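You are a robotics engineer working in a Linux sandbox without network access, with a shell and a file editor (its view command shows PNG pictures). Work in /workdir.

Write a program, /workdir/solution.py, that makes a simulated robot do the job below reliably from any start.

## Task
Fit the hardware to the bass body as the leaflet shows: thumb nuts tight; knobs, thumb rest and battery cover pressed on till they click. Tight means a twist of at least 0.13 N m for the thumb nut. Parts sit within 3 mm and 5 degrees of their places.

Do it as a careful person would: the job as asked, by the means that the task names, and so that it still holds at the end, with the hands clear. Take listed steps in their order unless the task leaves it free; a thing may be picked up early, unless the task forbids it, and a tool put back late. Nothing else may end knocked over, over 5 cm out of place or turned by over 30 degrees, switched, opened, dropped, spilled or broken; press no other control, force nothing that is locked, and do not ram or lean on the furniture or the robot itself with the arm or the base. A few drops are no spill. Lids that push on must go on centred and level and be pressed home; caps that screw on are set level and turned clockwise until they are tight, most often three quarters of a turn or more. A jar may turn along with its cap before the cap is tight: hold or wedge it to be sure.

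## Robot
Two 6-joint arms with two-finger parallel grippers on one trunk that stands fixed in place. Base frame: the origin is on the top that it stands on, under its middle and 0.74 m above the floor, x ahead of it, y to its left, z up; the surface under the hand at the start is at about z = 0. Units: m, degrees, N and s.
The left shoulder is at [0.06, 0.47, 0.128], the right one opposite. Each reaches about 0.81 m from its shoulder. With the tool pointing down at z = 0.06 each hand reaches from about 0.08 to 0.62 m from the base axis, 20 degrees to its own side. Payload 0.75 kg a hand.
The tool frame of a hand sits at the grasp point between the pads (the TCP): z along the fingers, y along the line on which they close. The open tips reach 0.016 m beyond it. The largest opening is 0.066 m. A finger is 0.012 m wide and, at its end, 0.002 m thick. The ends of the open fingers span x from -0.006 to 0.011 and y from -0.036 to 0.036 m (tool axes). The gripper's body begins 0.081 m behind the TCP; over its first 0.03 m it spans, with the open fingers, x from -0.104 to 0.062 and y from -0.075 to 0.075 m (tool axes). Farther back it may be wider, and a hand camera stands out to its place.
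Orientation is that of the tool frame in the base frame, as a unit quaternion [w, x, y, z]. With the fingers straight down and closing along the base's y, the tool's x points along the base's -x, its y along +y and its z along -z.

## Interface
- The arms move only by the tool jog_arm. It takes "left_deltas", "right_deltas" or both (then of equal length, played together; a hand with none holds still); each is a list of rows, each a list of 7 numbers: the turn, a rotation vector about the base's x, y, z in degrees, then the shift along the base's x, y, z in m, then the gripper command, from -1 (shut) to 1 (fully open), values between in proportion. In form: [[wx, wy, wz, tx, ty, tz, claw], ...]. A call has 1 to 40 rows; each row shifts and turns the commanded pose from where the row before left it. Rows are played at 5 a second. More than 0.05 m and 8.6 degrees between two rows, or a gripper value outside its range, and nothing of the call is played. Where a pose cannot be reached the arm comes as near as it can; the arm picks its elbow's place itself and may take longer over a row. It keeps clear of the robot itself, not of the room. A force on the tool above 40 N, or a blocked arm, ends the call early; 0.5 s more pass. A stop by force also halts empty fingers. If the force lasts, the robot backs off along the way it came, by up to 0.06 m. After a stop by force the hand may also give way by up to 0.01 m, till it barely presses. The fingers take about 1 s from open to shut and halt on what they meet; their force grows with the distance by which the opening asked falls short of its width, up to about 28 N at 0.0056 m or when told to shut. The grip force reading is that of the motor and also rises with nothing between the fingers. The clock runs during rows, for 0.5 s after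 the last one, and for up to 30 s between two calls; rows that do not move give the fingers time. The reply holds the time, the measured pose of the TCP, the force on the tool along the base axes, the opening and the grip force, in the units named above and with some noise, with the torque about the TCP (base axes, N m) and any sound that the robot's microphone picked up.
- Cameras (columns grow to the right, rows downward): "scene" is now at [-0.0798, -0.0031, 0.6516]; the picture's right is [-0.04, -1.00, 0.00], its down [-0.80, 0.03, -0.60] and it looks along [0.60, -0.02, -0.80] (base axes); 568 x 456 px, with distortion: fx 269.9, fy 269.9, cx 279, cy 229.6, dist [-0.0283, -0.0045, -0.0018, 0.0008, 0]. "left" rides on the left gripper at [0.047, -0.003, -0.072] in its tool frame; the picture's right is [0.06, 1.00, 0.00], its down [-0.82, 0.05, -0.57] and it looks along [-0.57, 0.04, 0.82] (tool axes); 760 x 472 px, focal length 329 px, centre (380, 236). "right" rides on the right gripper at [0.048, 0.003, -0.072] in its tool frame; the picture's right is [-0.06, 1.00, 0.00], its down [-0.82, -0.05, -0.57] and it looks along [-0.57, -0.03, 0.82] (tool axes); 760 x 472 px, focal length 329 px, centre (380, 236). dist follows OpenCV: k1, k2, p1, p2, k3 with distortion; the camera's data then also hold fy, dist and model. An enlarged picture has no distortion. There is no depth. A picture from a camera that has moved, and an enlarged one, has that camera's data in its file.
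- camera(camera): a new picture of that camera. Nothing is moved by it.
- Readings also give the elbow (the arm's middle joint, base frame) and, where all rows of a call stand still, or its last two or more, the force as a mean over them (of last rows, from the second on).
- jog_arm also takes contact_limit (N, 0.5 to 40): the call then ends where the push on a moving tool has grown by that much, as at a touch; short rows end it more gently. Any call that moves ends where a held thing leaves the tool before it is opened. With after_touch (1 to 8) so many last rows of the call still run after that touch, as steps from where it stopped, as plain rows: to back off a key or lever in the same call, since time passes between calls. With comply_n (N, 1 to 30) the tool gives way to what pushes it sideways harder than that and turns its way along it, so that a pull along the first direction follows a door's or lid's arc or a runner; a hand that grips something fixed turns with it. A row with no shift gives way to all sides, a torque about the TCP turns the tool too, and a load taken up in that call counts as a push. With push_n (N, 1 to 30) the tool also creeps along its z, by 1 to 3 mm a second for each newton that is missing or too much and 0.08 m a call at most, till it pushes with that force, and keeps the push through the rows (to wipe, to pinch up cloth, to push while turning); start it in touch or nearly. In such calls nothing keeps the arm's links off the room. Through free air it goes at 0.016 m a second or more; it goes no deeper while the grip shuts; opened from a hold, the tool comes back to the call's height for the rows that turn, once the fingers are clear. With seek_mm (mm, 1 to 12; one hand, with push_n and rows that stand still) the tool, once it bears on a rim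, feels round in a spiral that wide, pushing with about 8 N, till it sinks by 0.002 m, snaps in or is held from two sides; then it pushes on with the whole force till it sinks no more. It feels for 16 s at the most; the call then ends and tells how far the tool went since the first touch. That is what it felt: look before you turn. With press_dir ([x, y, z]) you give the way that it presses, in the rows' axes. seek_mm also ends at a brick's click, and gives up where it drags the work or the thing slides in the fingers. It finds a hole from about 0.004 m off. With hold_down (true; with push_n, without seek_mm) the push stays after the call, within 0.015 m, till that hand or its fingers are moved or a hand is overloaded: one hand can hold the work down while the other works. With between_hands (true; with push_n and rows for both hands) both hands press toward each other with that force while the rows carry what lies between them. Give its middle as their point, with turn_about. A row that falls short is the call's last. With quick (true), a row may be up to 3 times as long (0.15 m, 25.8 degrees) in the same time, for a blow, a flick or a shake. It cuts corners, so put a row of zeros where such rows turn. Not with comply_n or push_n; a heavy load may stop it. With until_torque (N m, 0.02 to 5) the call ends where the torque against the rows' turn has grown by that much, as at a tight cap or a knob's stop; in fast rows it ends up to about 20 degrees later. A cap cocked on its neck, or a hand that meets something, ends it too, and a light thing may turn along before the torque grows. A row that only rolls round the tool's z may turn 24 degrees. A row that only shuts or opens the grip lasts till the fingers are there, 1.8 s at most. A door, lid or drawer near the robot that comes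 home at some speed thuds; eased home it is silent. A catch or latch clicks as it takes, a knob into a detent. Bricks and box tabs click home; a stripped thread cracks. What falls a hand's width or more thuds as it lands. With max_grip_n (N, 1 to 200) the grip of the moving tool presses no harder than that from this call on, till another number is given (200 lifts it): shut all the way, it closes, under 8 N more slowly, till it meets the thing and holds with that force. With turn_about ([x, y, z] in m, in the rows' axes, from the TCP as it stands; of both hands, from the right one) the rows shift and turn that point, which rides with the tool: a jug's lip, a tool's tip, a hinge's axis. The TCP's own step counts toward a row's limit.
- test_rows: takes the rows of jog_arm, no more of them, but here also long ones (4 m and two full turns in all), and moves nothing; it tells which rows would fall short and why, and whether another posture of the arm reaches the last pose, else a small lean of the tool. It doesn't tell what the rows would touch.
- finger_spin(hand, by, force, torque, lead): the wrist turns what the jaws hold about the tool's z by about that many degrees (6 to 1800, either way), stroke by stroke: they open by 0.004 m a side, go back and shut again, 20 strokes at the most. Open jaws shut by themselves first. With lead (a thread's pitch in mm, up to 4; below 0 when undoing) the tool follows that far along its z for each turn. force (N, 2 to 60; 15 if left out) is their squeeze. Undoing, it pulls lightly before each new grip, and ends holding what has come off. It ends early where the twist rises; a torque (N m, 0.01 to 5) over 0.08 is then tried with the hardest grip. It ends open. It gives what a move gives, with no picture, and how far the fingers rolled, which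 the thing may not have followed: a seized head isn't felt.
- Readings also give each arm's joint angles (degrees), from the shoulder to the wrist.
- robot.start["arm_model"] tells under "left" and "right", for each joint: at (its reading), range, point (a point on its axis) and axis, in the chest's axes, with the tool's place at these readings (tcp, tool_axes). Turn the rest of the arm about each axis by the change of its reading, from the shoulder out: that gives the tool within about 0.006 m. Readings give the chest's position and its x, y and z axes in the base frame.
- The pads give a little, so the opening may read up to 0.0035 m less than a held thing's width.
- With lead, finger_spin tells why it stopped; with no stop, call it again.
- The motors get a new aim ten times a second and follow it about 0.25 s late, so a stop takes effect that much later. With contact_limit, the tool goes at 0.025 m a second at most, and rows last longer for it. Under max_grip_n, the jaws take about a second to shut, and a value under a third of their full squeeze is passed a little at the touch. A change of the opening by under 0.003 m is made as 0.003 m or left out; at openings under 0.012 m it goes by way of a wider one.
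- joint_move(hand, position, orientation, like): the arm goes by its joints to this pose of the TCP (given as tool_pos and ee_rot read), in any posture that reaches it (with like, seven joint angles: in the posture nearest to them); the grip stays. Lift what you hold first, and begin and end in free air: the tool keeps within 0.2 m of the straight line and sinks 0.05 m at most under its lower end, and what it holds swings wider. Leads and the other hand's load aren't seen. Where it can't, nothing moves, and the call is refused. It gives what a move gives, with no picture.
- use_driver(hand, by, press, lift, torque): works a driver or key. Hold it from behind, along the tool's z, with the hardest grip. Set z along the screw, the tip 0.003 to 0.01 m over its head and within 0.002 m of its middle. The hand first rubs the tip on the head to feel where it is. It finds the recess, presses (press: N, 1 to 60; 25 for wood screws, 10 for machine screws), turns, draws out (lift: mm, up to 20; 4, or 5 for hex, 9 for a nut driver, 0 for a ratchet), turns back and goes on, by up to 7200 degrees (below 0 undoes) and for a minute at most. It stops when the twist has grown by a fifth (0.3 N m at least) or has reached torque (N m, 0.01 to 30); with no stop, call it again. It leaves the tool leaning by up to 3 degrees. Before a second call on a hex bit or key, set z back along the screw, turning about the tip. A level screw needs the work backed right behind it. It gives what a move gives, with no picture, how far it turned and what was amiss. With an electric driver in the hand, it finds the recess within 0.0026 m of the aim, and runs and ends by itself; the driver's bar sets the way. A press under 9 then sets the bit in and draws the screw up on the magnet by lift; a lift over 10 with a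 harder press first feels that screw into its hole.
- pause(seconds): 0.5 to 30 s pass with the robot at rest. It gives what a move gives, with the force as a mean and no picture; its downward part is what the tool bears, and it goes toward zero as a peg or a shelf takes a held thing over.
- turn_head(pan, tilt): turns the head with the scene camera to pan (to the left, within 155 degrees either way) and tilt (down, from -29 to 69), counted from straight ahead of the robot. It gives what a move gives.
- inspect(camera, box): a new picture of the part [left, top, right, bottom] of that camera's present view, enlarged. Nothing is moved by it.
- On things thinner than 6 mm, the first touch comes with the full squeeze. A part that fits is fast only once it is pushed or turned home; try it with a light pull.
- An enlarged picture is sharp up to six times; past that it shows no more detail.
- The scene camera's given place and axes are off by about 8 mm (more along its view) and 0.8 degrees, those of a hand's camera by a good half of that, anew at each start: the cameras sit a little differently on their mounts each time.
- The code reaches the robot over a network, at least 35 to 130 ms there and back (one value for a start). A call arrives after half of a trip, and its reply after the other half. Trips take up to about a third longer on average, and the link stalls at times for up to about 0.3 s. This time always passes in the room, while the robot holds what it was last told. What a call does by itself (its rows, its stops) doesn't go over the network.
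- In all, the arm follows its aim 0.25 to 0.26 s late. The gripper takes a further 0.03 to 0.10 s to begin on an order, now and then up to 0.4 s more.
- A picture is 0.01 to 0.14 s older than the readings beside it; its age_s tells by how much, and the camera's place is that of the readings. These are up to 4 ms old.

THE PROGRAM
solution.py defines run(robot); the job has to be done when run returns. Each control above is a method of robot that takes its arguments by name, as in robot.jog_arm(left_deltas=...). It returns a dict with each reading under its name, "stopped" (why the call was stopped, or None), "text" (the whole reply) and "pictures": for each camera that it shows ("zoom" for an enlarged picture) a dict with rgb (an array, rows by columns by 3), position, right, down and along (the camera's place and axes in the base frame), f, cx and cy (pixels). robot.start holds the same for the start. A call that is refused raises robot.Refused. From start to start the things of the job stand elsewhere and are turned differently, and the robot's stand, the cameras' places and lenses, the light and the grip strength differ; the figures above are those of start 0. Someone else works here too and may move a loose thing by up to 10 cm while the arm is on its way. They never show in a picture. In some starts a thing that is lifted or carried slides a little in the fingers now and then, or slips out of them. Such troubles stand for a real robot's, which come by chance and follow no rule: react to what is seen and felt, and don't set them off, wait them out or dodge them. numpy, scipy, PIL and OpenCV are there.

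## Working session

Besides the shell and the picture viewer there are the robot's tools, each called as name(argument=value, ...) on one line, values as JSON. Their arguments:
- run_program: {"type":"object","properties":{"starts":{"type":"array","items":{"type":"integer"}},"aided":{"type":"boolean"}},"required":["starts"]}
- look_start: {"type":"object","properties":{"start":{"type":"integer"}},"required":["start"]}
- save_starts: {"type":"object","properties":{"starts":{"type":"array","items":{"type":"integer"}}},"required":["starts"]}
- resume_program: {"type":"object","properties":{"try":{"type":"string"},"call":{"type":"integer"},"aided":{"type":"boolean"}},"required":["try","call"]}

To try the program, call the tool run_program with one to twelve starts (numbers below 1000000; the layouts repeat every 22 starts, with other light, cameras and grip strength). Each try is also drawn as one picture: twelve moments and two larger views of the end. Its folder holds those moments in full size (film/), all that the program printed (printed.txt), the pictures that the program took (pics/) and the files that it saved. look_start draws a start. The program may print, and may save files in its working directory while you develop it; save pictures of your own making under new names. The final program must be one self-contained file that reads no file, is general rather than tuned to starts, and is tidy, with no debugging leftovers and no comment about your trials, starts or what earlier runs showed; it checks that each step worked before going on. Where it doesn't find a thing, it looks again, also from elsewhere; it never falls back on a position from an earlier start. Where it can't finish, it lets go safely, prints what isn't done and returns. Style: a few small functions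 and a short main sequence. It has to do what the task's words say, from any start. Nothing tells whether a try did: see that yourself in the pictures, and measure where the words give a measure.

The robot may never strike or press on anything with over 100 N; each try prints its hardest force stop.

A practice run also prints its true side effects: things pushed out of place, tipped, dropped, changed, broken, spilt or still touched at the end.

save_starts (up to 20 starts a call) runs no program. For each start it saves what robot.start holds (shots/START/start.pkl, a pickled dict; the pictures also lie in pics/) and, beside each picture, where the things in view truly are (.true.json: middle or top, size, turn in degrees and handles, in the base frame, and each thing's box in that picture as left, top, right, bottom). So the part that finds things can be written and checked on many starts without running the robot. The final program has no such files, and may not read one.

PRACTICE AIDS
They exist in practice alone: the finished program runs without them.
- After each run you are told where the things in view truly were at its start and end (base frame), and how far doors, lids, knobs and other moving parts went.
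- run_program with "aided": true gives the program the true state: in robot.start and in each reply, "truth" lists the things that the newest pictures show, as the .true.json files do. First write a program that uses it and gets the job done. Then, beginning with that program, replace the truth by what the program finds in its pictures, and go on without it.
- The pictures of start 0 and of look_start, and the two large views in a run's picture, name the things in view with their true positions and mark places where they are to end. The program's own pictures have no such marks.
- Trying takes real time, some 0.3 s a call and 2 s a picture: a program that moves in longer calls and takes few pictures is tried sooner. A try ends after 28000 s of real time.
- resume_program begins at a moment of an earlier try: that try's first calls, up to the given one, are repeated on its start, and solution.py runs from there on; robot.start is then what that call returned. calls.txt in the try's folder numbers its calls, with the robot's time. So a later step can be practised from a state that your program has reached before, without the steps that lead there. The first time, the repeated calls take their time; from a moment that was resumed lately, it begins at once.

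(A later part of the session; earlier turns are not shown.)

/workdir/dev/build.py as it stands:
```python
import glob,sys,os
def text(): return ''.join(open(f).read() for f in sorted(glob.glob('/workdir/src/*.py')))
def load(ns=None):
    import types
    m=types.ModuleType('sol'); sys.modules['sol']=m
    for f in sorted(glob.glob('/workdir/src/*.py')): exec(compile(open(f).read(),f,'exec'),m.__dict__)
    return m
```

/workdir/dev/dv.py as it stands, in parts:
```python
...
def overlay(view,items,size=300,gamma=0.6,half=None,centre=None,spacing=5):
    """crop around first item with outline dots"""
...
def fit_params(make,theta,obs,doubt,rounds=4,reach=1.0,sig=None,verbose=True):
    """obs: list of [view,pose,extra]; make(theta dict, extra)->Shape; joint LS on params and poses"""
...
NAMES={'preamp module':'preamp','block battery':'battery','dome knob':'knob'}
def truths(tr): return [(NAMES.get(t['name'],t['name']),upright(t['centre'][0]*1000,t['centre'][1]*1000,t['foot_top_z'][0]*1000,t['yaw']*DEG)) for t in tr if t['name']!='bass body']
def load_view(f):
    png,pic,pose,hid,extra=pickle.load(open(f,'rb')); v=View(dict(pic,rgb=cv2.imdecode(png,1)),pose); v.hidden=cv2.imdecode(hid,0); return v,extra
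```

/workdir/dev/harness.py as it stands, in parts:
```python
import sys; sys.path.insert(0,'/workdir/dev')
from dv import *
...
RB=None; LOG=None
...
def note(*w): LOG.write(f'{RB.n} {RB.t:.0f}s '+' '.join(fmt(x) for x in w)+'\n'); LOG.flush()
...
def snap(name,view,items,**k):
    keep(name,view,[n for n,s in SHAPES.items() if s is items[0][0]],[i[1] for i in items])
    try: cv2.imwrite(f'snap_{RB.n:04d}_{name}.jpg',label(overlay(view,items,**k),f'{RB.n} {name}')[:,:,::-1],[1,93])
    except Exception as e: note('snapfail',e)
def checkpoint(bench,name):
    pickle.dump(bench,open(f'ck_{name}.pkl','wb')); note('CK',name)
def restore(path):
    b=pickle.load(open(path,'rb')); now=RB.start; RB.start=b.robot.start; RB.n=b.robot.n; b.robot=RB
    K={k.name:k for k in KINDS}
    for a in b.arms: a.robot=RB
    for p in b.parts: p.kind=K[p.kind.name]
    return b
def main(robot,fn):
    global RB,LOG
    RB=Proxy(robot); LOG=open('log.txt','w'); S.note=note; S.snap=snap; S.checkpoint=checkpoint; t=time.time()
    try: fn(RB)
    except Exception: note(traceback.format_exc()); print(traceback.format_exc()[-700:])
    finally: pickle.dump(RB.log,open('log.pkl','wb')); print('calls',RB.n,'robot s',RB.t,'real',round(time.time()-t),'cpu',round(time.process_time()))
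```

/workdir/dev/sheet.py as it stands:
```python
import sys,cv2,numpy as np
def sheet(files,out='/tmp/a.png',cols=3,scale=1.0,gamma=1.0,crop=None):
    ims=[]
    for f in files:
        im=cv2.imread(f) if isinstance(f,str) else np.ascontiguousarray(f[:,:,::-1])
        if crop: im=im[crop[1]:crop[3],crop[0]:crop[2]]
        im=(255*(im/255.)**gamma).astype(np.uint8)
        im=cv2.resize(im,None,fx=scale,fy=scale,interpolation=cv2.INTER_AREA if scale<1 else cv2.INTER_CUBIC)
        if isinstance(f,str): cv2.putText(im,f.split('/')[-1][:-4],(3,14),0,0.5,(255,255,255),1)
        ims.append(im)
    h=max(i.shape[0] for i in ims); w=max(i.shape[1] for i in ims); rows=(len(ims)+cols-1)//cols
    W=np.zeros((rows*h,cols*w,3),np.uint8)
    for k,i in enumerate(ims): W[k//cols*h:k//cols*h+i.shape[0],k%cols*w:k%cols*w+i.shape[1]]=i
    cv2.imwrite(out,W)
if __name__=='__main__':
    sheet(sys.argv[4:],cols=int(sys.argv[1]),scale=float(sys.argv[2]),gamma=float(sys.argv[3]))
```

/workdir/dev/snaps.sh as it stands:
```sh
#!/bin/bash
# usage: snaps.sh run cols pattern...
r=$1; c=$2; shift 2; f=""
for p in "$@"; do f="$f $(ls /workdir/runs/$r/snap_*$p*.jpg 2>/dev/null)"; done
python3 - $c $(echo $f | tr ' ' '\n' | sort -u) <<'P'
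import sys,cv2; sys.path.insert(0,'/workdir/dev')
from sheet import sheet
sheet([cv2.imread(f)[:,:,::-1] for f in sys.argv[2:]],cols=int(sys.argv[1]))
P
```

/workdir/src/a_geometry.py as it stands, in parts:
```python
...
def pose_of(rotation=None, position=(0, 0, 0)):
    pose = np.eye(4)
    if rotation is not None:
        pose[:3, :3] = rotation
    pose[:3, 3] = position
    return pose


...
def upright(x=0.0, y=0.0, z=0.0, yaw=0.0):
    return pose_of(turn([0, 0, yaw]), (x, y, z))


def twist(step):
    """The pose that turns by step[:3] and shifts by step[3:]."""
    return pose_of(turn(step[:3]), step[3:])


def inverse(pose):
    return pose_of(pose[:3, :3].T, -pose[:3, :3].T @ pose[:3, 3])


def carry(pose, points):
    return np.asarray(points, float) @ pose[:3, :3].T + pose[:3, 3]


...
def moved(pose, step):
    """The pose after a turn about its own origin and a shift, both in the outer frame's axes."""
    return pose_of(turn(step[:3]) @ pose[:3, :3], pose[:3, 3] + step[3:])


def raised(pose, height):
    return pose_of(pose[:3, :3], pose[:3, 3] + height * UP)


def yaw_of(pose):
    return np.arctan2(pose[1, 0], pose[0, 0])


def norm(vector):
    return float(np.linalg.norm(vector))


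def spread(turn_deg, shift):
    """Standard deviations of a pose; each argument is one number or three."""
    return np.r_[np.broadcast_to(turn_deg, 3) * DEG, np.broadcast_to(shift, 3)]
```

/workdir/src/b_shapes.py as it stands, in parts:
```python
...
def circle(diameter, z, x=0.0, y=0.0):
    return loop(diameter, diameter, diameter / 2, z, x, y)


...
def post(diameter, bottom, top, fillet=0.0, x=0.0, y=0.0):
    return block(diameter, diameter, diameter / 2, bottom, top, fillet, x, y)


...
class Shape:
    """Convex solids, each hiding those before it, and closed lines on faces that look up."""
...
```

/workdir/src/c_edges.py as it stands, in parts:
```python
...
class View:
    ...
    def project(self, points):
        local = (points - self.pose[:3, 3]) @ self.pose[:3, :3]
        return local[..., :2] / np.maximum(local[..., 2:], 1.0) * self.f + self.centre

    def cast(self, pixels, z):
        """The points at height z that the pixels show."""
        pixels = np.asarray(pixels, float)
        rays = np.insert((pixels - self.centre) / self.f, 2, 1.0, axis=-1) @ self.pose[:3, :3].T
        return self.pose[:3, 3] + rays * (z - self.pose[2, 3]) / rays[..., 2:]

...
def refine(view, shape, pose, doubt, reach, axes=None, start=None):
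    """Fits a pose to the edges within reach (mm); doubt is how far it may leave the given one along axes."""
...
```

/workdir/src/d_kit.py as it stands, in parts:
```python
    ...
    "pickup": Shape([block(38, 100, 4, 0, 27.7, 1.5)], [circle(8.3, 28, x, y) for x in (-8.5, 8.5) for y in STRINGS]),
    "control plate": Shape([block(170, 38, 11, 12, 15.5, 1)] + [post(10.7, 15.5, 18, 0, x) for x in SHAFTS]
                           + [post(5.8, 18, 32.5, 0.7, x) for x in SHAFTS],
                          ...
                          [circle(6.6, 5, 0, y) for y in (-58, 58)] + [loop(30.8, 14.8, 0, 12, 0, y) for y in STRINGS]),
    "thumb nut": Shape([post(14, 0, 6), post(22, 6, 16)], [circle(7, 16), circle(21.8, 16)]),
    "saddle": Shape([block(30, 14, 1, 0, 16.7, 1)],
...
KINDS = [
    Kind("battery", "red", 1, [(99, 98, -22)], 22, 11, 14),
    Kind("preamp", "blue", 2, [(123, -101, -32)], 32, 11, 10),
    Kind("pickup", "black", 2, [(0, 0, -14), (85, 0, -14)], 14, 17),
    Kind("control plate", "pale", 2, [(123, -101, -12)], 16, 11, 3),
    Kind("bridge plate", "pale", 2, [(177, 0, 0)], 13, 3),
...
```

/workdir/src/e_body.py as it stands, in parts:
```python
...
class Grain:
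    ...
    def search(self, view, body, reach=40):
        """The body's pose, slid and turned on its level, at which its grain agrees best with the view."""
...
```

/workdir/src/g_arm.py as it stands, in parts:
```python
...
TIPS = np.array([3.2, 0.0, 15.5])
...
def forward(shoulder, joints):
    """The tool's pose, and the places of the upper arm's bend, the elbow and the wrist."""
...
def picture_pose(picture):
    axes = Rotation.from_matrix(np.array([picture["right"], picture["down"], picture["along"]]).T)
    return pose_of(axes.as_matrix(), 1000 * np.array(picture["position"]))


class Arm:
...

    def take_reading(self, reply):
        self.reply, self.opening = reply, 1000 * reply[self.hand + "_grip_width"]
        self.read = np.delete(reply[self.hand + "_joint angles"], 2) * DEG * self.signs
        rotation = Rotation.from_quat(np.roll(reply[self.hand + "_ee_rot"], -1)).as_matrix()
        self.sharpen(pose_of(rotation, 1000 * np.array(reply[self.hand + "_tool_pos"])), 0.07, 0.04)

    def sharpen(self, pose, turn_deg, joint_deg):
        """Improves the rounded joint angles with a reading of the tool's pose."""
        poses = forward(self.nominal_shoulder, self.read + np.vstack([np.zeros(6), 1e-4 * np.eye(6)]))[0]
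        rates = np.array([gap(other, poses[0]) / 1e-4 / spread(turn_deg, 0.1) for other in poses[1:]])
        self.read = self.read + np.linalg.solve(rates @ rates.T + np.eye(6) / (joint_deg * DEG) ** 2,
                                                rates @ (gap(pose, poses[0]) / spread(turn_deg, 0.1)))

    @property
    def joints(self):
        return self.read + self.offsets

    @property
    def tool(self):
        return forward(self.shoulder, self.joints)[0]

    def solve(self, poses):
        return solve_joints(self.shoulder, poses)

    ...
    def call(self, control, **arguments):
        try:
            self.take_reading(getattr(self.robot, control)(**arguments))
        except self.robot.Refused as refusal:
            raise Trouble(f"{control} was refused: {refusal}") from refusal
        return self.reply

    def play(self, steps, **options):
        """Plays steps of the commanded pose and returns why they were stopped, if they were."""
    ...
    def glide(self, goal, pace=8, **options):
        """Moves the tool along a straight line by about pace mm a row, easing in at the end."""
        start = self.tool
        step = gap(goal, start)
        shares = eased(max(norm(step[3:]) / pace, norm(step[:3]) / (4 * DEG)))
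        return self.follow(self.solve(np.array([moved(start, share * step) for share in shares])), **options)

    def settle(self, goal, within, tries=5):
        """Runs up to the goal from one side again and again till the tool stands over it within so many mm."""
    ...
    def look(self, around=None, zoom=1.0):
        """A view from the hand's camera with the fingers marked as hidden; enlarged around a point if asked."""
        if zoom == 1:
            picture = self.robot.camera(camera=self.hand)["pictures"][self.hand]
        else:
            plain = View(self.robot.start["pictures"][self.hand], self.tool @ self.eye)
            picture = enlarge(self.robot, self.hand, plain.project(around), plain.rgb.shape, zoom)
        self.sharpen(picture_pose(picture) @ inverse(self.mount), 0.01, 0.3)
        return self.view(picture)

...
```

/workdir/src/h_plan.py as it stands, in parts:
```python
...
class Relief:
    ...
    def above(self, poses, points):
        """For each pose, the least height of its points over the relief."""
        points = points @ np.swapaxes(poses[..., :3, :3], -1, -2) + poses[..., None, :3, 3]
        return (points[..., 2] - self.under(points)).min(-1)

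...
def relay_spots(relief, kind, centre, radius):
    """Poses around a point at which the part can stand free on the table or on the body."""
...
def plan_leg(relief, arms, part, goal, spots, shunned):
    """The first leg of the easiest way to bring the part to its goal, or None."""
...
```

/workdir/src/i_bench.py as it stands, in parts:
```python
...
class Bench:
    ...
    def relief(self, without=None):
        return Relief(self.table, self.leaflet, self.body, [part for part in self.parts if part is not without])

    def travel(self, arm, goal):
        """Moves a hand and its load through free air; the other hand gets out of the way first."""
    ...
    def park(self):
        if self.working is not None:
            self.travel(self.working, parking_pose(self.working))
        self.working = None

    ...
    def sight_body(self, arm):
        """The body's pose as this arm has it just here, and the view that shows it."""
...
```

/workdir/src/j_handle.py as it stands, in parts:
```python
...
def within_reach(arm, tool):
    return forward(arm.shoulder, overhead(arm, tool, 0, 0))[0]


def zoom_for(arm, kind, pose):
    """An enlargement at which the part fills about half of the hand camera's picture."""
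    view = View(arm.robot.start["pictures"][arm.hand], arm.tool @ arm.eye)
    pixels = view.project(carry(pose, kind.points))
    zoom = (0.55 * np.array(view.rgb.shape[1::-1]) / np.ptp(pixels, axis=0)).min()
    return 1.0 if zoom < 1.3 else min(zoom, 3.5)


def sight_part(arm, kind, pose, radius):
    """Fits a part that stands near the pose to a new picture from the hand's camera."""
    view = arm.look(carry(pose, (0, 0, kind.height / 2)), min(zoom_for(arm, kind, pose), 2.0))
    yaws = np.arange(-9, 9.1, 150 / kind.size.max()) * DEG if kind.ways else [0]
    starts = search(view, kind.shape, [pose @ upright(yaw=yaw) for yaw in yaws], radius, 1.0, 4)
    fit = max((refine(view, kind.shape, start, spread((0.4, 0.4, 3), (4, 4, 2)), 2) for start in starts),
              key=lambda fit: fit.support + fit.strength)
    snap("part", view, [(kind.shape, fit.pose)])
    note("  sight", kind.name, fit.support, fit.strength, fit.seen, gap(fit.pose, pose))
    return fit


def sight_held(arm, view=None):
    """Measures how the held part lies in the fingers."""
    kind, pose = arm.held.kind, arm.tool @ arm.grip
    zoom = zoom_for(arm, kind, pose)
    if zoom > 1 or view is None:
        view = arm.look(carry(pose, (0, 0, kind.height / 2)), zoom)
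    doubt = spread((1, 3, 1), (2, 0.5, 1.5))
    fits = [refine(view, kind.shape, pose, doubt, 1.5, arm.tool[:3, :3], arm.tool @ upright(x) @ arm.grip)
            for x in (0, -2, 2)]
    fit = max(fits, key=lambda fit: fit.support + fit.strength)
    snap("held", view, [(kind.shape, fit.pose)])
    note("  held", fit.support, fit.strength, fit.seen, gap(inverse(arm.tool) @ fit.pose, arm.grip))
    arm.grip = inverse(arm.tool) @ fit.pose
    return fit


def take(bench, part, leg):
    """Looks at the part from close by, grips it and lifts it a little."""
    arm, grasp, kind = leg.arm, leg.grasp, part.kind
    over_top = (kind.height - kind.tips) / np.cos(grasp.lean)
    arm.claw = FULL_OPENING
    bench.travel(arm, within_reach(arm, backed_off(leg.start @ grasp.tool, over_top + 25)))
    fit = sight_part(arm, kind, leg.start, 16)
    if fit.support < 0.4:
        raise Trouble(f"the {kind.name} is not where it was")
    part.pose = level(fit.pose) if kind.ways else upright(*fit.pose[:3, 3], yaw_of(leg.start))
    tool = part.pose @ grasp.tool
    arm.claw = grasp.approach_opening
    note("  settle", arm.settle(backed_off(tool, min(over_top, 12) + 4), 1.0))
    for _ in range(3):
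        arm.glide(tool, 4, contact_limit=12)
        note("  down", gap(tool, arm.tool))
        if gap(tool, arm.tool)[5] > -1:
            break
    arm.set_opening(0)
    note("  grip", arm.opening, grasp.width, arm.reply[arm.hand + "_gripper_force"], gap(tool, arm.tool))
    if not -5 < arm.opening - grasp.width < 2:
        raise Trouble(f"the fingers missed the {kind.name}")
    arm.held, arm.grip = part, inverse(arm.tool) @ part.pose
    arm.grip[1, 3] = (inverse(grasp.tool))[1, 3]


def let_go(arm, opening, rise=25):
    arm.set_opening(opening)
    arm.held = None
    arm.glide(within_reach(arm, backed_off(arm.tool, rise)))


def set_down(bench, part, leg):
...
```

```bash
cd /workdir && python3 - <<'P'
p='src/g_arm.py'; s=open(p).read()
s=s.replace("        self.sharpen(picture_pose(picture) @ inverse(self.mount), 0.01, 0.3)\n","")
a=s.index("    def take_reading"); b=s.index("    @property\n    def joints")
s=s[:a]+'''    def take_reading(self, reply):
        """Notes the joint angles, made more exact than they are rounded by the reading of the tool's pose."""
        self.reply, self.opening = reply, 1000 * reply[self.hand + "_grip_width"]
        rounded = np.delete(reply[self.hand + "_joint angles"], 2) * DEG * self.signs
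        rotation = Rotation.from_quat(np.roll(reply[self.hand + "_ee_rot"], -1)).as_matrix()
        poses = forward(self.nominal_shoulder, rounded + np.vstack([np.zeros(6), 1e-4 * np.eye(6)]))[0]
        rates = np.array([gap(other, poses[0]) / 1e-4 / spread(0.07, 0.1) for other in poses[1:]])
        miss = gap(pose_of(rotation, 1000 * np.array(reply[self.hand + "_tool_pos"])), poses[0]) / spread(0.07, 0.1)
        self.read = rounded + np.linalg.solve(rates @ rates.T + np.eye(6) / (0.05 * DEG) ** 2, rates @ miss)

'''+s[b:]
open(p,'w').write(s)
p='src/d_kit.py'; s=open(p).read()
s=s.replace('Shape([post(14, 0, 6), post(22, 6, 16)], [circle(7, 16), circle(21.8, 16)])','Shape([post(14, 0, 4.5), post(20.7, 4.5, 14.8), post(20, 14.8, 16)], [circle(6.9, 16), circle(19.9, 16)])')
open(p,'w').write(s)
p='src/j_handle.py'; s=open(p).read()
a=s.index("def sight_held"); b=s.index("def take(")
s=s[:a]+'''def above(shape, height):
    """What a shape shows of itself when it is sunk up to a height."""
    solids = [np.c_[solid[:, :2], np.maximum(solid[:, 2], min(height, solid[:, 2].max() - 0.5))] for solid in shape.solids]
    return Shape(solids, shape.marks)


def sight_held(arm, view=None, sunk=0.0):
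    """Measures how the held part lies in the fingers, where it may have slid."""
    kind, pose, axes = arm.held.kind, arm.tool @ arm.grip, arm.tool[:3, :3]
    shape, zoom = above(kind.shape, sunk), zoom_for(arm, kind, pose)
    if zoom > 1 or view is None:
        view = arm.look(carry(pose, (0, 0, kind.height / 2)), zoom)
    fit = refine(view, shape, pose, spread((1, 1, 1), (1.5, 0.5, 1)), 1.5, axes)
    pivot = pose_of(None, TIPS)
    slides = [arm.tool @ pivot @ twist(np.r_[0, tilt * DEG, 0, x, 0, z]) @ inverse(pivot) @ arm.grip
              for tilt in (0, -6, 6) for x in (0, -3, 3) for z in (0, -3, 3, 6)]
    slid = max((refine(view, shape, pose, spread((1.5, 6, 1.5), (4, 0.5, 4)), 1.5, axes, start) for start in slides),
               key=lambda fit: fit.support)
    note("  held", fit.support, slid.support, fit.seen, gap(inverse(arm.tool) @ fit.pose, arm.grip), gap(inverse(arm.tool) @ slid.pose, arm.grip))
    fit = slid if slid.support > fit.support + 0.05 else fit
    snap("held", view, [(shape, fit.pose)])
    arm.grip = inverse(arm.tool) @ fit.pose
    return fit


'''+s[b:]
open(p,'w').write(s)
P
cat > solution.py <<'P'
import sys; sys.path.insert(0,'/workdir/dev')
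import harness as H
from harness import *
def truth(k,pose):
    for t in H.RB.truth or []:
        if NAMES.get(t['name'],t['name'])==k.name and norm(np.array(t['centre'][:2])*1000-pose[:2,3])<10: note('  TRUTH',t['centre'],t['yaw'],t['tilt'],t['foot_top_z'])
def where(b,arm,place,tag):
    B,v=b.sight_body(arm); sight_held(arm,v)
    d=gap(arm.tool@arm.grip,B@place)
    note('  ',tag,d,'open',arm.opening,'F',arm.reply[arm.hand+'_contact_force']); truth(arm.held.kind,B@place); return d,B@place
DOWN=[0,0,-1]
def insert(b,part,leg):
    arm,k=leg.arm,part.kind; place=inverse(b.body)@leg.goal
    for it in range(4):
        if it==0: b.travel(arm,within_reach(arm,raised(leg.goal,k.travel+12)@inverse(arm.grip)))
        else: arm.glide(raised(arm.tool,k.travel+8-d[5]))
        d,goal=where(b,arm,place,'hover')
        note('  settle',arm.settle(raised(goal,k.travel+2.5)@inverse(arm.grip),0.5))
        r=arm.play(np.zeros((12,6)),push_n=6,press_dir=DOWN)
        d,goal=where(b,arm,place,'in')
        if d[5]<k.travel-2 or k.fixing!='lay': break
    if k.fixing=='click':
        for f in (15,25):
            arm.play(np.zeros((12,6)),push_n=f,press_dir=DOWN); where(b,arm,place,'click')
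    if k.fixing=='screw':
        for i in range(3):
            t=time.time(); r=arm.call('finger_spin',hand=arm.hand,by=1800,force=15,torque=0.2,lead=1.0); note('  spun',gap(arm.tool@arm.grip,goal),arm.opening,time.time()-t,arm.reply[arm.hand+'_joint angles']); truth(k,goal)
            snap('spun',arm.look(),[(k.shape,goal)])
            if r['stopped']: break
        arm.claw=arm.opening
    part.pose,part.place=b.body@place,place
    let_go(arm,leg.grasp.width+8)
    B,v=b.sight_body(arm); snap('end',v,[(k.shape,B@place)]); note('  Bk',B@place); truth(k,B@place)
def exp(rb):
    b=restore('/workdir/runs/011_start26/ck_control_plate.pkl')
    for p in b.parts:
        if p.kind.name=='control plate': p.place=p.place@upright(z=-2)
    for k in KINDS[4:]:
        for place in k.places[:1] if k.fixing=='screw' else k.places:
            part=[p for p in b.parts if p.kind is k and p.place is None][0]
            for it in range(3):
                rel=b.relief(part); leg=plan_leg(rel,b.arms,part,b.body@place,lambda:relay_spots(rel,k,(280,0,yaw_of(b.body)),180),[])
                note(k.name,leg.arm.hand,leg.grasp.width,leg.grasp.lean/DEG,leg.final,leg.goal)
                take(b,part,leg)
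                leg.arm.glide(raised(leg.arm.tool,12),3)
                if leg.final: insert(b,part,leg); break
                set_down(b,part,leg)
        checkpoint(b,k.name.replace(' ','_'))
    b.park()
def run(robot): H.main(robot,exp)
P
```

```text
(no output)
```

resume_program(try="011_start26", call=152, aided=true)

```text
start 26: the program ran to its end; ended at 527 s after 93 calls; force stops 0; side effects: none; picture: runs/014_start26/film.png
truly, at the start (base frame, m): bass body middle [0.298, -0.005, 0.028], turned -3.0 degrees; pickup middle [0.541, 0.418, 0.014], turned 111.0 degrees; pickup middle [0.308, 0.289, 0.014], turned -135.0 degrees; preamp module middle [0.349, 0.202, 0.009], turned -163.0 degrees; block battery middle [0.282, 0.438, 0.009], turned -114.0 degrees; bridge plate middle [0.457, -0.282, 0.006], turned 92.0 degrees; saddle middle [0.353, -0.48, 0.009], turned 75.0 degrees; saddle middle [0.151, -0.222, 0.009], turned -117.0 degrees; saddle middle [0.206, -0.242, 0.009], turned -85.0 degrees; saddle middle [0.535, -0.353, 0.009], turned 13.0 degrees; control plate middle [0.227, -0.413, 0.016], turned -109.0 degrees; battery cover middle [0.607, 0.256, 0.006], turned -82.0 degrees; thumb rest middle [0.151, 0.249, 0.008], turned -159.0 degrees; dome knob middle [0.414, 0.358, 0.009], turned -59.0 degrees; dome knob middle [0.552, 0.321, 0.009], turned -28.0 degrees; dome knob middle [0.4, 0.45, 0.009], turned -120.0 degrees
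truly, at the end (base frame, m): bass body middle [0.299, -0.004, 0.028], turned -3.0 degrees; pickup middle [0.35, -0.003, 0.04], turned -4.0 degrees; pickup middle [0.266, 0.002, 0.04], turned 177.0 degrees; block battery middle [0.369, 0.095, 0.027], turned -3.0 degrees; bridge plate middle [0.442, -0.007, 0.046], turned -3.0 degrees; saddle middle [0.362, -0.481, 0.007], turned 71.0 degrees; saddle middle [0.44, -0.036, 0.054], turned 176.0 degrees; saddle middle [0.441, -0.016, 0.054], turned -4.0 degrees; saddle middle [0.535, -0.353, 0.009], turned 13.0 degrees; control plate middle [0.383, -0.105, 0.044], turned 177.0 degrees; battery cover middle [0.607, 0.256, 0.006], turned -82.0 degrees; thumb rest middle [0.151, 0.249, 0.008], turned -159.0 degrees; dome knob middle [0.414, 0.358, 0.009], turned -59.0 degrees; dome knob middle [0.552, 0.321, 0.009], turned -28.0 degrees; dome knob middle [0.4, 0.45, 0.009], turned -120.0 degrees; thumb nut middle [0.28, -0.08, 0.048], turned -72.0 degrees
st):
  File "/workdir/dev/harness.py", line 44, in main
    try: fn(RB)
         ~~^^^^
  File "solution.py", line 46, in exp
    if leg.final: insert(b,part,leg); break
                  ~~~~~~^^^^^^^^^^^^
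  File "solution.py", line 15, in insert
    if it==0: b.travel(arm,within_reach(arm,raised(leg.goal,k.travel+12)@inverse(arm.grip)))
              ~~~~~~~~^^^^^^^^^^^^^^^^^^^^^^^^^^^^^^^^^^^^^^^^^^^^^^^^^^^^^^^^^^^^^^^^^^^^^^
  File "/workdir/src/i_bench.py", line 44, in travel
    raise Trouble(f"the arm was stopped on its way: {stopped}")
sol.Trouble: the arm was stopped on its way: stopped in row 6 (right hand): the held thing left the tool; the commanded pose is now the measured one

calls 245 robot s 526.8 real 167 cpu 11
```

```bash
cd /workdir && cat runs/014_start26/log.txt | grep -v "  body\| settle" | cut -c1-200 | head -90; dev/snaps.sh 014_start26 5 held spun end part
```

```text
152 0s bridge plate right 52.00 8.00 True (441.7 -5.0 40.0 176.8°)
154 317s   sight bridge plate 0.75 0.27 0.81 [-0.02 -1.01 -0.28] [ 0.86 -0.5   0.61]
157 325s   down [0.18 0.03 0.01] [-0.86 -0.72 -1.09]
158 326s   down [ 0.07 -0.18 -0.03] [ 0.12 -0.07  0.17]
159 328s   grip 51.50 52.00 32.60 [ 0.04 -0.07  0.04] [0.   0.24 0.27]
162 336s   held 0.81 0.82 0.71 [-0.22 -0.62 -0.1 ] [ 0.18  0.64 -1.28] [-0.25 -0.6  -0.11] [ 0.19  0.64 -1.31]
162 336s    hover [-3.18  0.49  0.33] [-2.33 -2.37 25.24] open 51.50 F [-6.8, -8.1, -2.7]
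162 336s   TRUTH [0.44, -0.009, 0.071] -3.00 3 [0.062, 0.081]
169 353s   held 0.81 0.83 0.71 [-0.15 -0.19  0.02] [-0.02  0.02 -0.02] [-0.18 -0.2   0.02] [-0.02  0.03 -0.01]
169 353s    in [-0.48 -0.38 -0.1 ] [ 0.7   0.48 -0.63] open 51.50 F [-3.3, -4.8, 2.8]
169 353s   TRUTH [0.442, -0.007, 0.046] -3.00 0 [0.04, 0.052]
172 357s   Bk (442.7 -5.2 40.9 177.0°)
172 357s   TRUTH [0.442, -0.007, 0.046] -3.00 0 [0.04, 0.052]
172 357s CK bridge_plate
172 357s thumb nut right 20.70 0.00 True (311.5 -99.5 43.5 -3.0°)
174 365s   sight thumb nut 0.68 0.29 1.00 [-0.06  0.03  0.02] [ 1.68 -0.8   1.72]
178 374s   down [ 0.13 -0.11  0.08] [ 0.49 -0.15  0.47]
179 376s   grip 19.80 20.70 32.80 [0.14 0.01 0.1 ] [ 0.31 -0.03  0.96]
183 383s   held 0.83 0.84 0.77 [ 0.44  0.49 -0.03] [-0.23  0.42  0.86] [ 0.5   0.42 -0.07] [-0.28  0.4   0.93]
183 383s    hover [-2.1   0.93  0.12] [ 2.62 -0.55 24.57] open 19.80 F [-4.4, -6.7, -1.9]
183 383s   TRUTH [0.311, -0.101, 0.08] -94.00 2 [0.071, 0.088]
191 400s   held 0.81 0.82 0.76 [-0.14 -1.57 -0.02] [-0.08  0.05 -0.66] [-0.16 -1.75 -0.15] [-0.15  0.05 -0.62]
191 400s    in [ 0.18 -1.77  0.03] [-0.69  0.03  9.23] open 19.80 F [-0.1, -0.3, 9.7]
191 400s   TRUTH [0.308, -0.101, 0.064] -95.00 3 [0.055, 0.072]
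192 421s    > finger_spin the grip shut on nothing {'fingers rolled': 90.0, 'strokes': 2}
192 421s   spun [   0.19   -0.01 -113.12] [-3.07  3.8  19.2 ] 0.00 19.18 [58.3, 21.1, 0.0, 89.1, -4.7, 68.1, 174.2]
196 424s   Bk (310.9 -99.4 44.1 -3.2°)
196 424s CK thumb_nut
196 424s saddle right 30.00 4.00 True (440.7 -34.1 45.0 -3.2°)
198 433s   sight saddle 0.93 0.44 1.00 [0.09 0.15 0.51] [-0.7  -1.29 -0.08]
201 441s   down [ 0.32  0.08 -0.02] [ 0.92 -0.81  1.29]
202 442s   grip 28.80 30.00 32.90 [ 0.37 -0.03 -0.04] [ 1.3  -0.23  1.97]
206 449s   held 0.51 0.97 0.81 [-0.15  4.75  0.2 ] [ 1.39  0.44 -0.8 ] [ 0.16 -1.99  0.27] [0.29 0.49 1.51]
206 449s    hover [ 1.3  -0.11 -1.19] [-0.15 -3.51  7.14] open 28.80 F [-9.7, -10.7, -2.4]
206 449s   TRUTH [0.44, -0.039, 0.06] 176.00 1 [0.052, 0.069]
214 466s   held 0.83 0.84 0.84 [ 0.11 -4.29  0.11] [-3.21 -0.17  3.89] [ 0.79 -4.29  0.39] [-3.27 -0.07  4.01]
214 466s    in [ 4.47 -0.72 -0.27] [ 0.26  4.09 -3.39] open 28.80 F [6.2, 7.0, 13.5]
214 466s   TRUTH [0.44, -0.035, 0.054] 177.00 1 [0.045, 0.062]
217 470s   Bk (439.7 -34.0 46.0 -3.0°)
217 470s   TRUTH [0.44, -0.035, 0.054] 177.00 0 [0.045, 0.062]
217 470s saddle right 30.00 8.00 True (440.7 -15.0 45.0 -3.0°)
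219 474s   sight saddle 0.95 0.44 1.00 [ 0.04 -0.17  1.37] [ 0.   -0.25 -0.35]
225 489s   down [ 0.27  0.08 -0.  ] [-0.98  1.11  0.81]
226 490s   grip 28.80 30.00 32.60 [ 0.44 -0.08 -0.1 ] [-1.05  1.57  1.87]
230 497s   held 0.88 0.89 0.80 [-0.27 -1.59 -0.19] [-0.99  0.76 -0.46] [-0.22 -2.07 -0.13] [-1.22  0.75 -0.24]
230 497s    hover [1.06 1.05 0.2 ] [-3.4  -3.01  9.55] open 28.80 F [-9.3, -10.2, -3.0]
230 497s   TRUTH [0.438, -0.021, 0.063] -3.00 1 [0.055, 0.072]
235 507s   held 0.86 0.85 0.81 [ 0.38 -2.91  0.39] [-2.48 -0.26  3.11] [ 0.89 -3.03  0.64] [-2.52 -0.09  3.17]
235 507s    in [ 3.08 -0.77 -0.6 ] [ 0.98  3.77 -2.2 ] open 28.80 F [6.1, 5.8, 12.2]
235 507s   TRUTH [0.442, -0.016, 0.054] -3.00 1 [0.046, 0.063]
238 511s   Bk (440.8 -14.9 46.1 -3.0°)
238 511s   TRUTH [0.441, -0.016, 0.054] -4.00 0 [0.045, 0.062]
238 511s saddle right 30.00 16.00 True (441.8 4.1 45.0 -3.0°)
240 516s   sight saddle 0.92 0.43 1.00 [-0.11 -0.36 -3.12] [ 0.87 -0.13  1.99]
242 521s   down [ 0.11 -0.4   0.23] [1.5  0.41 1.31]
243 522s   grip 28.80 30.00 33.20 [ 0.21 -0.35  0.17] [1.4  0.73 1.35]
245 527s    > jog_arm stopped in row 6 (right hand): the held thing left the tool; the commanded pose is now the measured one {'stopped in row 6 (right hand)': 'the held thing left the tool; the comma
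245 527s Traceback (most recent call last):
  File "/workdir/dev/harness.py", line 44, in main
    try: fn(RB)
         ~~^^^^
  File "solution.py", line 46, in exp
    if leg.final: insert(b,part,leg); break
                  ~~~~~~^^^^^^^^^^^^
  File "solution.py", line 15, in insert
    if it==0: b.travel(arm,within_reach(arm,raised(leg.goal,k.travel+12)@inverse(arm.grip)))
              ~~~~~~~~^^^^^^^^^^^^^^^^^^^^^^^^^^^^^^^^^^^^^^^^^^^^^^^^^^^^^^^^^^^^^^^^^^^^^^
  File "/workdir/src/i_bench.py", line 44, in travel
    raise Trouble(f"the arm was stopped on its way: {stopped}")
sol.Trouble: the arm was stopped on its way: stopped in row 6 (right hand): the held thing left the tool; the commanded pose is now the measured one
```

View /tmp/a.png

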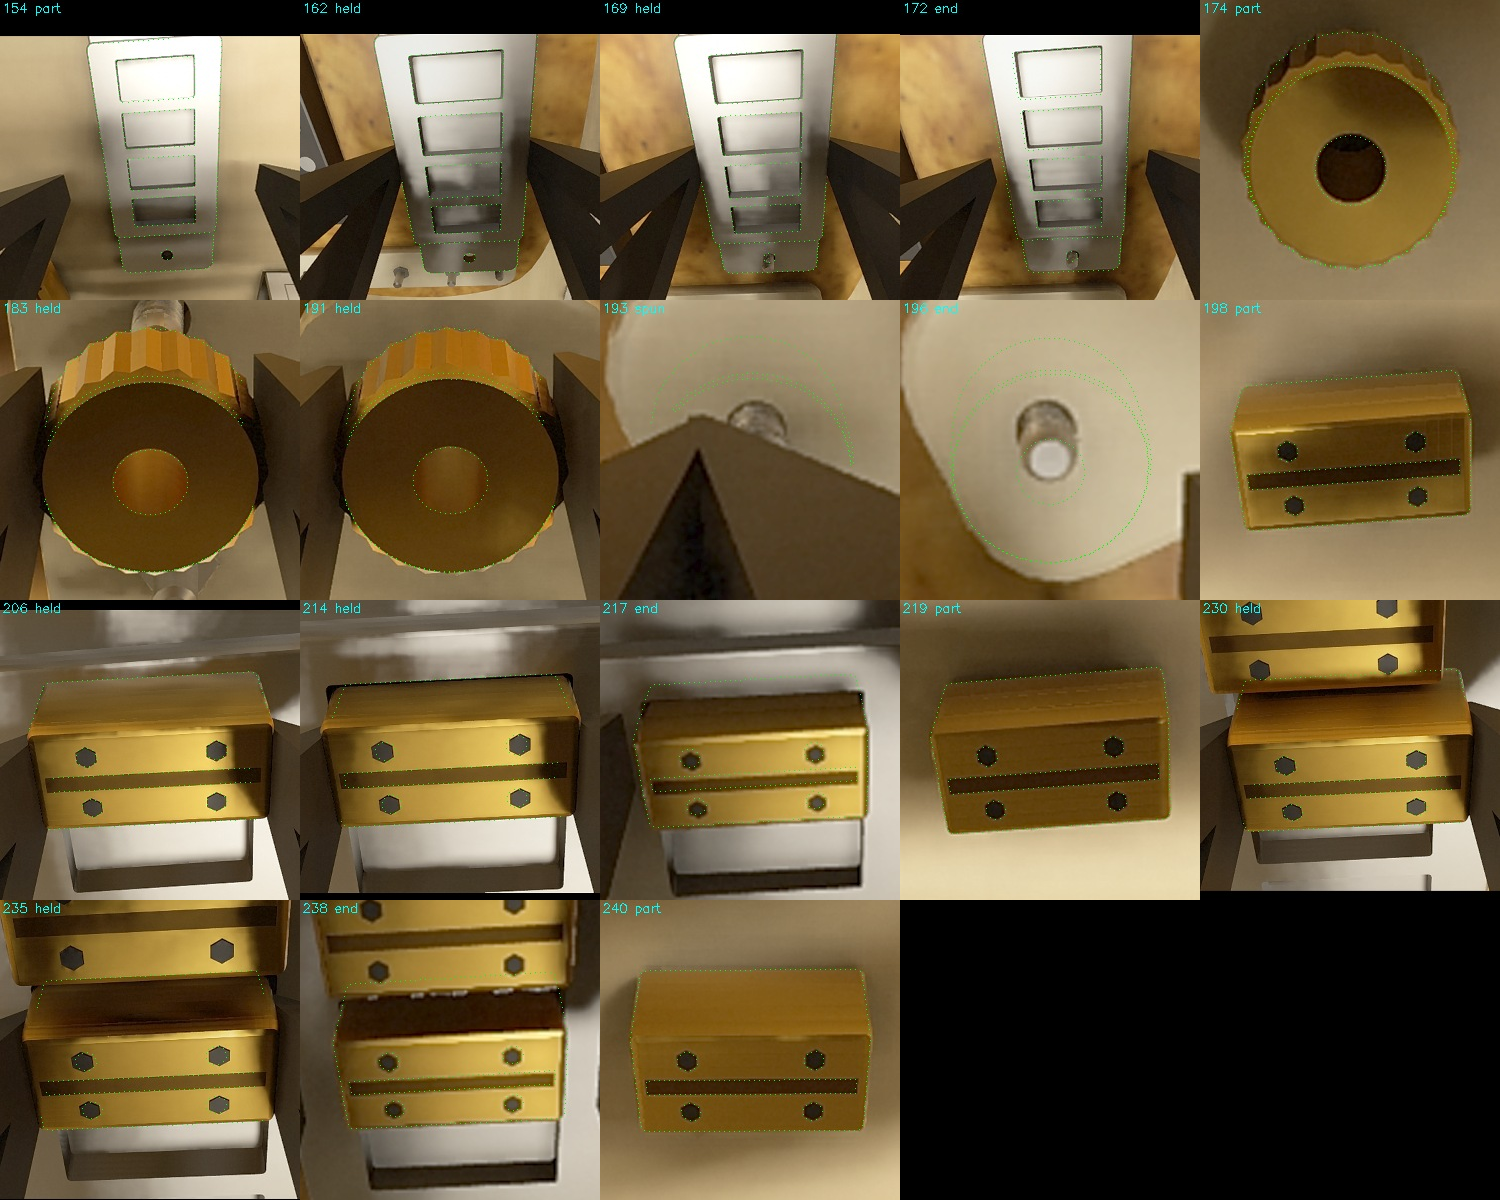

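```bash
cd /workdir && grep -n "body\|settle" runs/014_start26/log.txt | sed -n 5,14p | cut -c1-150; python3 - <<'P'
import sys; sys.path.insert(0,'/workdir/dev')
from dv import *
ims=[]
for f in ('013_start26/view_0198_end','014_start26/view_0196_end','014_start26/view_0191_held','014_start26/view_0217_end'):
    v,(nm,ps)=load_view(f'/workdir/runs/{f}.pkl'); ims.append((255*(v.rgb/255)**.7).astype(np.uint8)); print(f,v.f,v.pose[:3,3],ps[0][:3,3])
sheet(ims,cols=2)
P
```

```text
16:172 357s   body 89 [-0.24 -0.19  0.07] [-0.11  0.03  0.28]
22:177 373s   settle [ 0.04 -0.07  0.12] [ 0.18 -0.59  0.72]
25:182 383s   body 193 [ 0.06  0.01 -0.16] [-1.11  0.83  0.86]
29:188 397s   settle [-0.02  0.17 -0.11] [ 0.55  0.86 -0.59]
30:190 400s   body 189 [ 0.08 -0.09 -0.01] [0.25 0.02 0.58]
36:196 424s   body 233 [-0.16 -0.15 -0.03] [ 0.56 -0.62  0.19]
41:200 439s   settle [ 0.12 -0.05  0.11] [ 0.45  0.57 -0.6 ]
44:205 449s   body 157 [ 0.05 -0.02  0.1 ] [-0.89  0.    0.97]
48:211 463s   settle [ 0.27 -0.12 -0.29] [0.8  0.18 2.12]
49:213 466s   body 171 [-0.03  0.07  0.16] [-0.04 -0.96  1.42]
013_start26/view_0198_end 329.3 [ 271.29 -107.37  169.34] [309.83 -99.12  44.03]
014_start26/view_0196_end 329.3 [328.6  -56.45 184.41] [310.87 -99.43  44.1 ]
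014_start26/view_0191_held 1064.7 [263.97 -94.18 148.96] [309.67 -98.78  53.23]
014_start26/view_0217_end 329.3 [431.49 -83.53 154.18] [439.66 -34.01  46.05]
```

View /tmp/a.png

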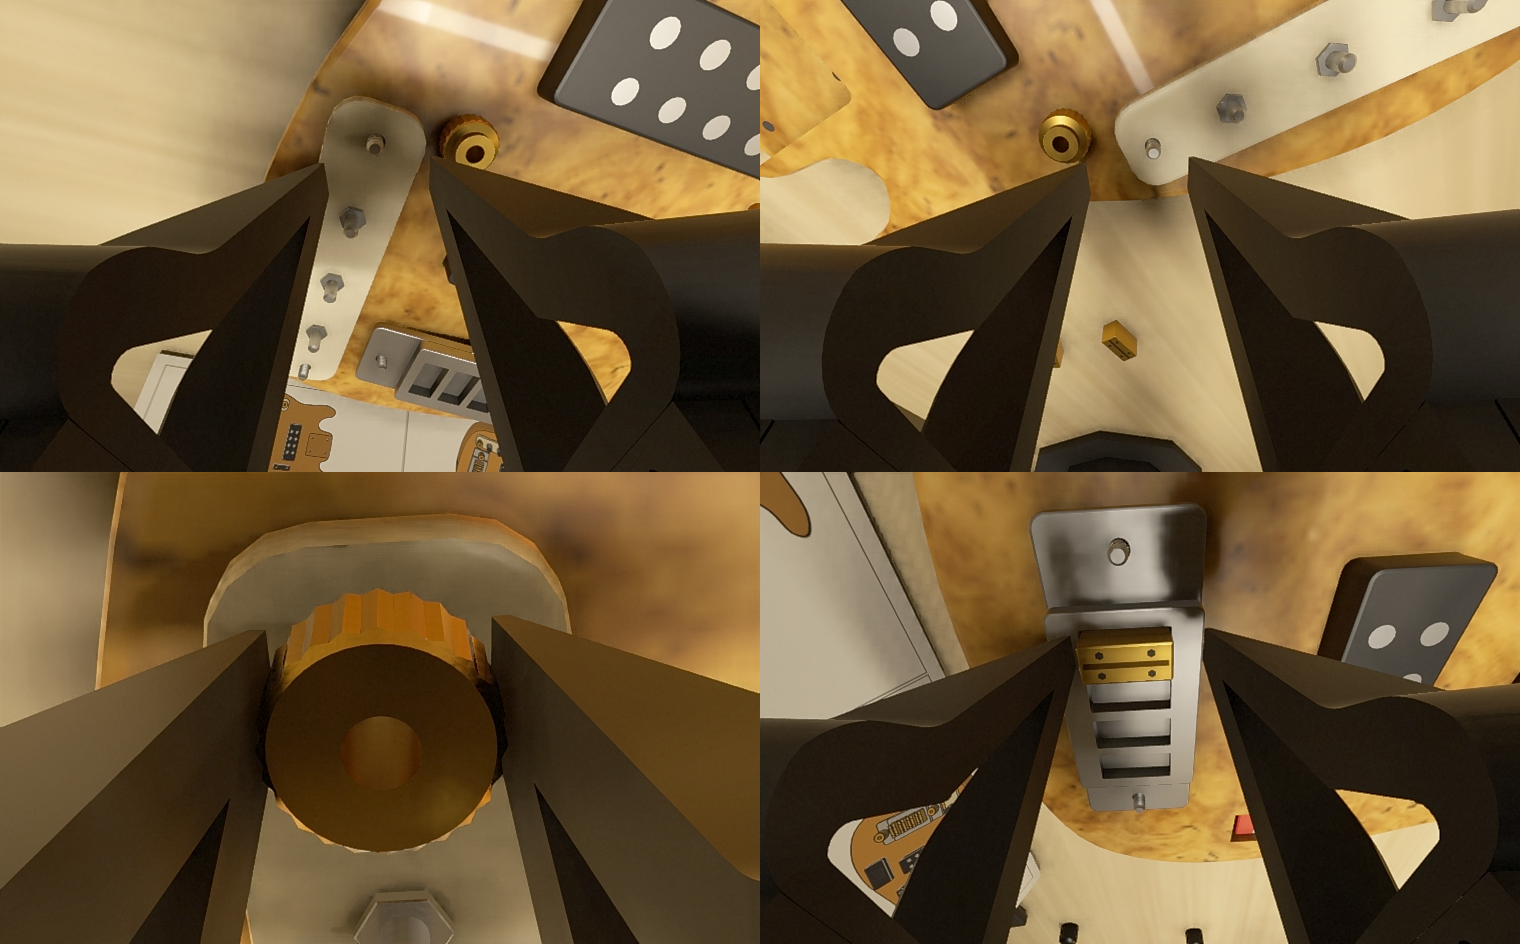

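```bash
cd /workdir && cat > /tmp/t4.py <<'P'
import sys; sys.path.insert(0,'/workdir/dev')
from dv import *
def make(t,e): return Shape([np.vstack([post(t['D'],t['b'],t['k']),circle(t['T'],16)])],[circle(t['d'],16),circle(t['T'],16)])
obs=[]
for f,z in (('014_start26/view_0183_held',72+.86),('014_start26/view_0191_held',56+.58),('013_start26/view_0185_held',79+.54)):
    v,(nm,ps)=load_view(f'/workdir/runs/{f}.pkl'); P=ps[0].copy(); top=carry(P,(0,0,16)); P[:3,3]+=v.cast(v.project(top),z+16)-top; obs.append([v,P,0])
for o in obs: fit_params(make,dict(D=20.2,b=5,k=15,T=19,d=6.5),[o],spread((1.5,1.5,.1),(3,3,.1)),reach=0.5,rounds=6)
th=fit_params(make,dict(D=20.2,b=5,k=15,T=19,d=6.5),obs,spread((1.5,1.5,.1),(3,3,.3)),reach=0.5,rounds=6)
for f in ('014_start26/view_0174_part','013_start26/view_0200_part'):
    v,(nm,ps)=load_view(f'/workdir/runs/{f}.pkl'); 
    F=max((refine(v,make(th,0),ps[0],spread((.4,.4,3),(5,5,6)),2,start=moved(ps[0],np.r_[0,0,0,(v.pose[:3,3]-ps[0][:3,3])*s])) for s in (0,.03,.06)),key=lambda f:f.support); print(F.support,F.pose[:3,3]); obs.append([v,F.pose,0])
sheet([overlay(o[0],[(make(th,0),o[1])],500) for o in obs],cols=3)
P
python3 /tmp/t4.py
```

```text
D=20.25(0.12) b=5.69(0.16) k=14.45(0.15) T=18.90(0.05) d=6.75(0.04) | sup [0.93]
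D=20.21(0.08) b=5.42(0.15) k=14.66(0.09) T=19.05(0.05) d=6.78(0.04) | sup [0.92]
D=19.93(0.19) b=5.55(0.36) k=15.05(0.52) T=19.44(0.07) d=6.60(0.09) | sup [0.78]
D=20.19(0.06) b=5.48(0.13) k=14.79(0.07) T=19.08(0.04) d=6.80(0.03) | sup [0.93 0.91 0.75]
0.8146812340484472 [ 461.58 -567.09    6.62]
0.838738091853614 [ 646.24 -440.3     5.79]
```

View /tmp/a.png

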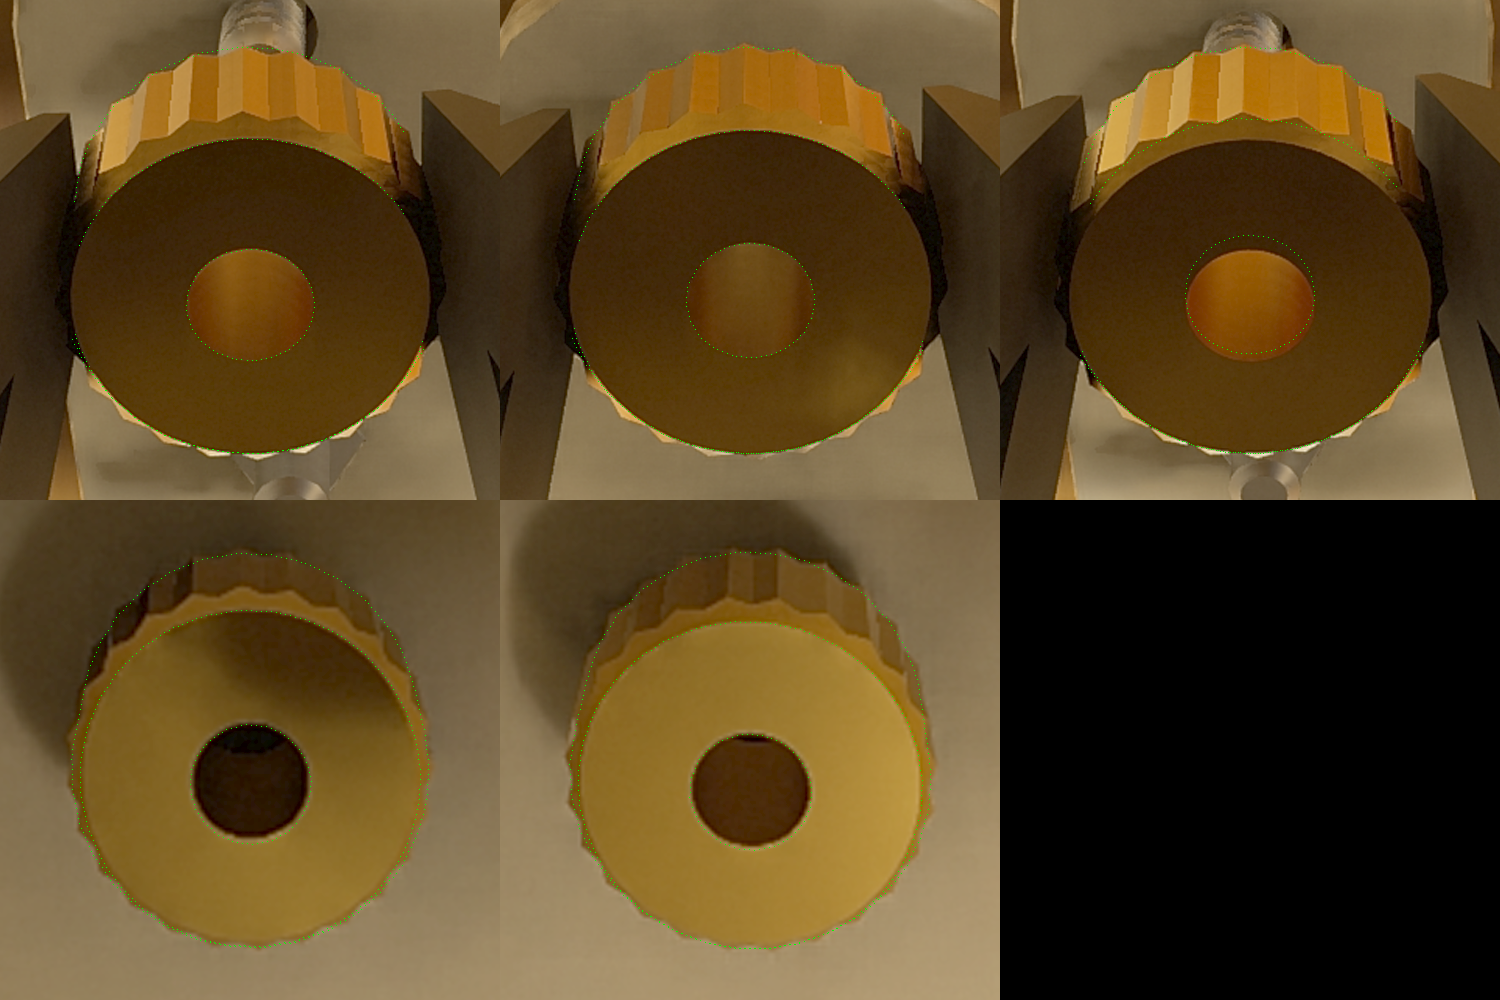

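```bash
cd /workdir
python3 - <<'P'
p='src/d_kit.py'; s=open(p).read()
s=s.replace('Shape([post(14, 0, 4.5), post(20.7, 4.5, 14.8), post(20, 14.8, 16)], [circle(6.9, 16), circle(19.9, 16)])','Shape([post(13, 0, 5.5), np.vstack([post(20.2, 5.5, 14.6), circle(19, 16)])],\n                       [circle(6.8, 16), circle(19, 16)])')
open(p,'w').write(s)
p='src/j_handle.py'; s=open(p).read()
s=s.replace("starts = search(view, kind.shape, [pose @ upright(yaw=yaw) for yaw in yaws], radius, 1.0, 4)","starts = search(view, kind.shape, [raised(pose, z) @ upright(yaw=yaw) for yaw in yaws for z in (0, -5, 5)], radius, 1.0, 6)")
s=s.replace("spread((0.4, 0.4, 3), (4, 4, 2)), 2)","spread((0.6, 0.6, 3), 4), 2)")
open(p,'w').write(s)
p='solution.py'; s=open(p).read()
s=s.replace("011_start26/ck_control_plate","014_start26/ck_bridge_plate").replace("""    for p in b.parts:
        if p.kind.name=='control plate': p.place=p.place@upright(z=-2)
""","").replace("for k in KINDS[4:]:","for k in [KINDS[5]]+KINDS[7:]:").replace("k.places[:1] if k.fixing=='screw' else k.places","k.places[:1]").replace("k.travel+12","k.travel+20")
open(p,'w').write(s)
P
```

```text
(no output)
```

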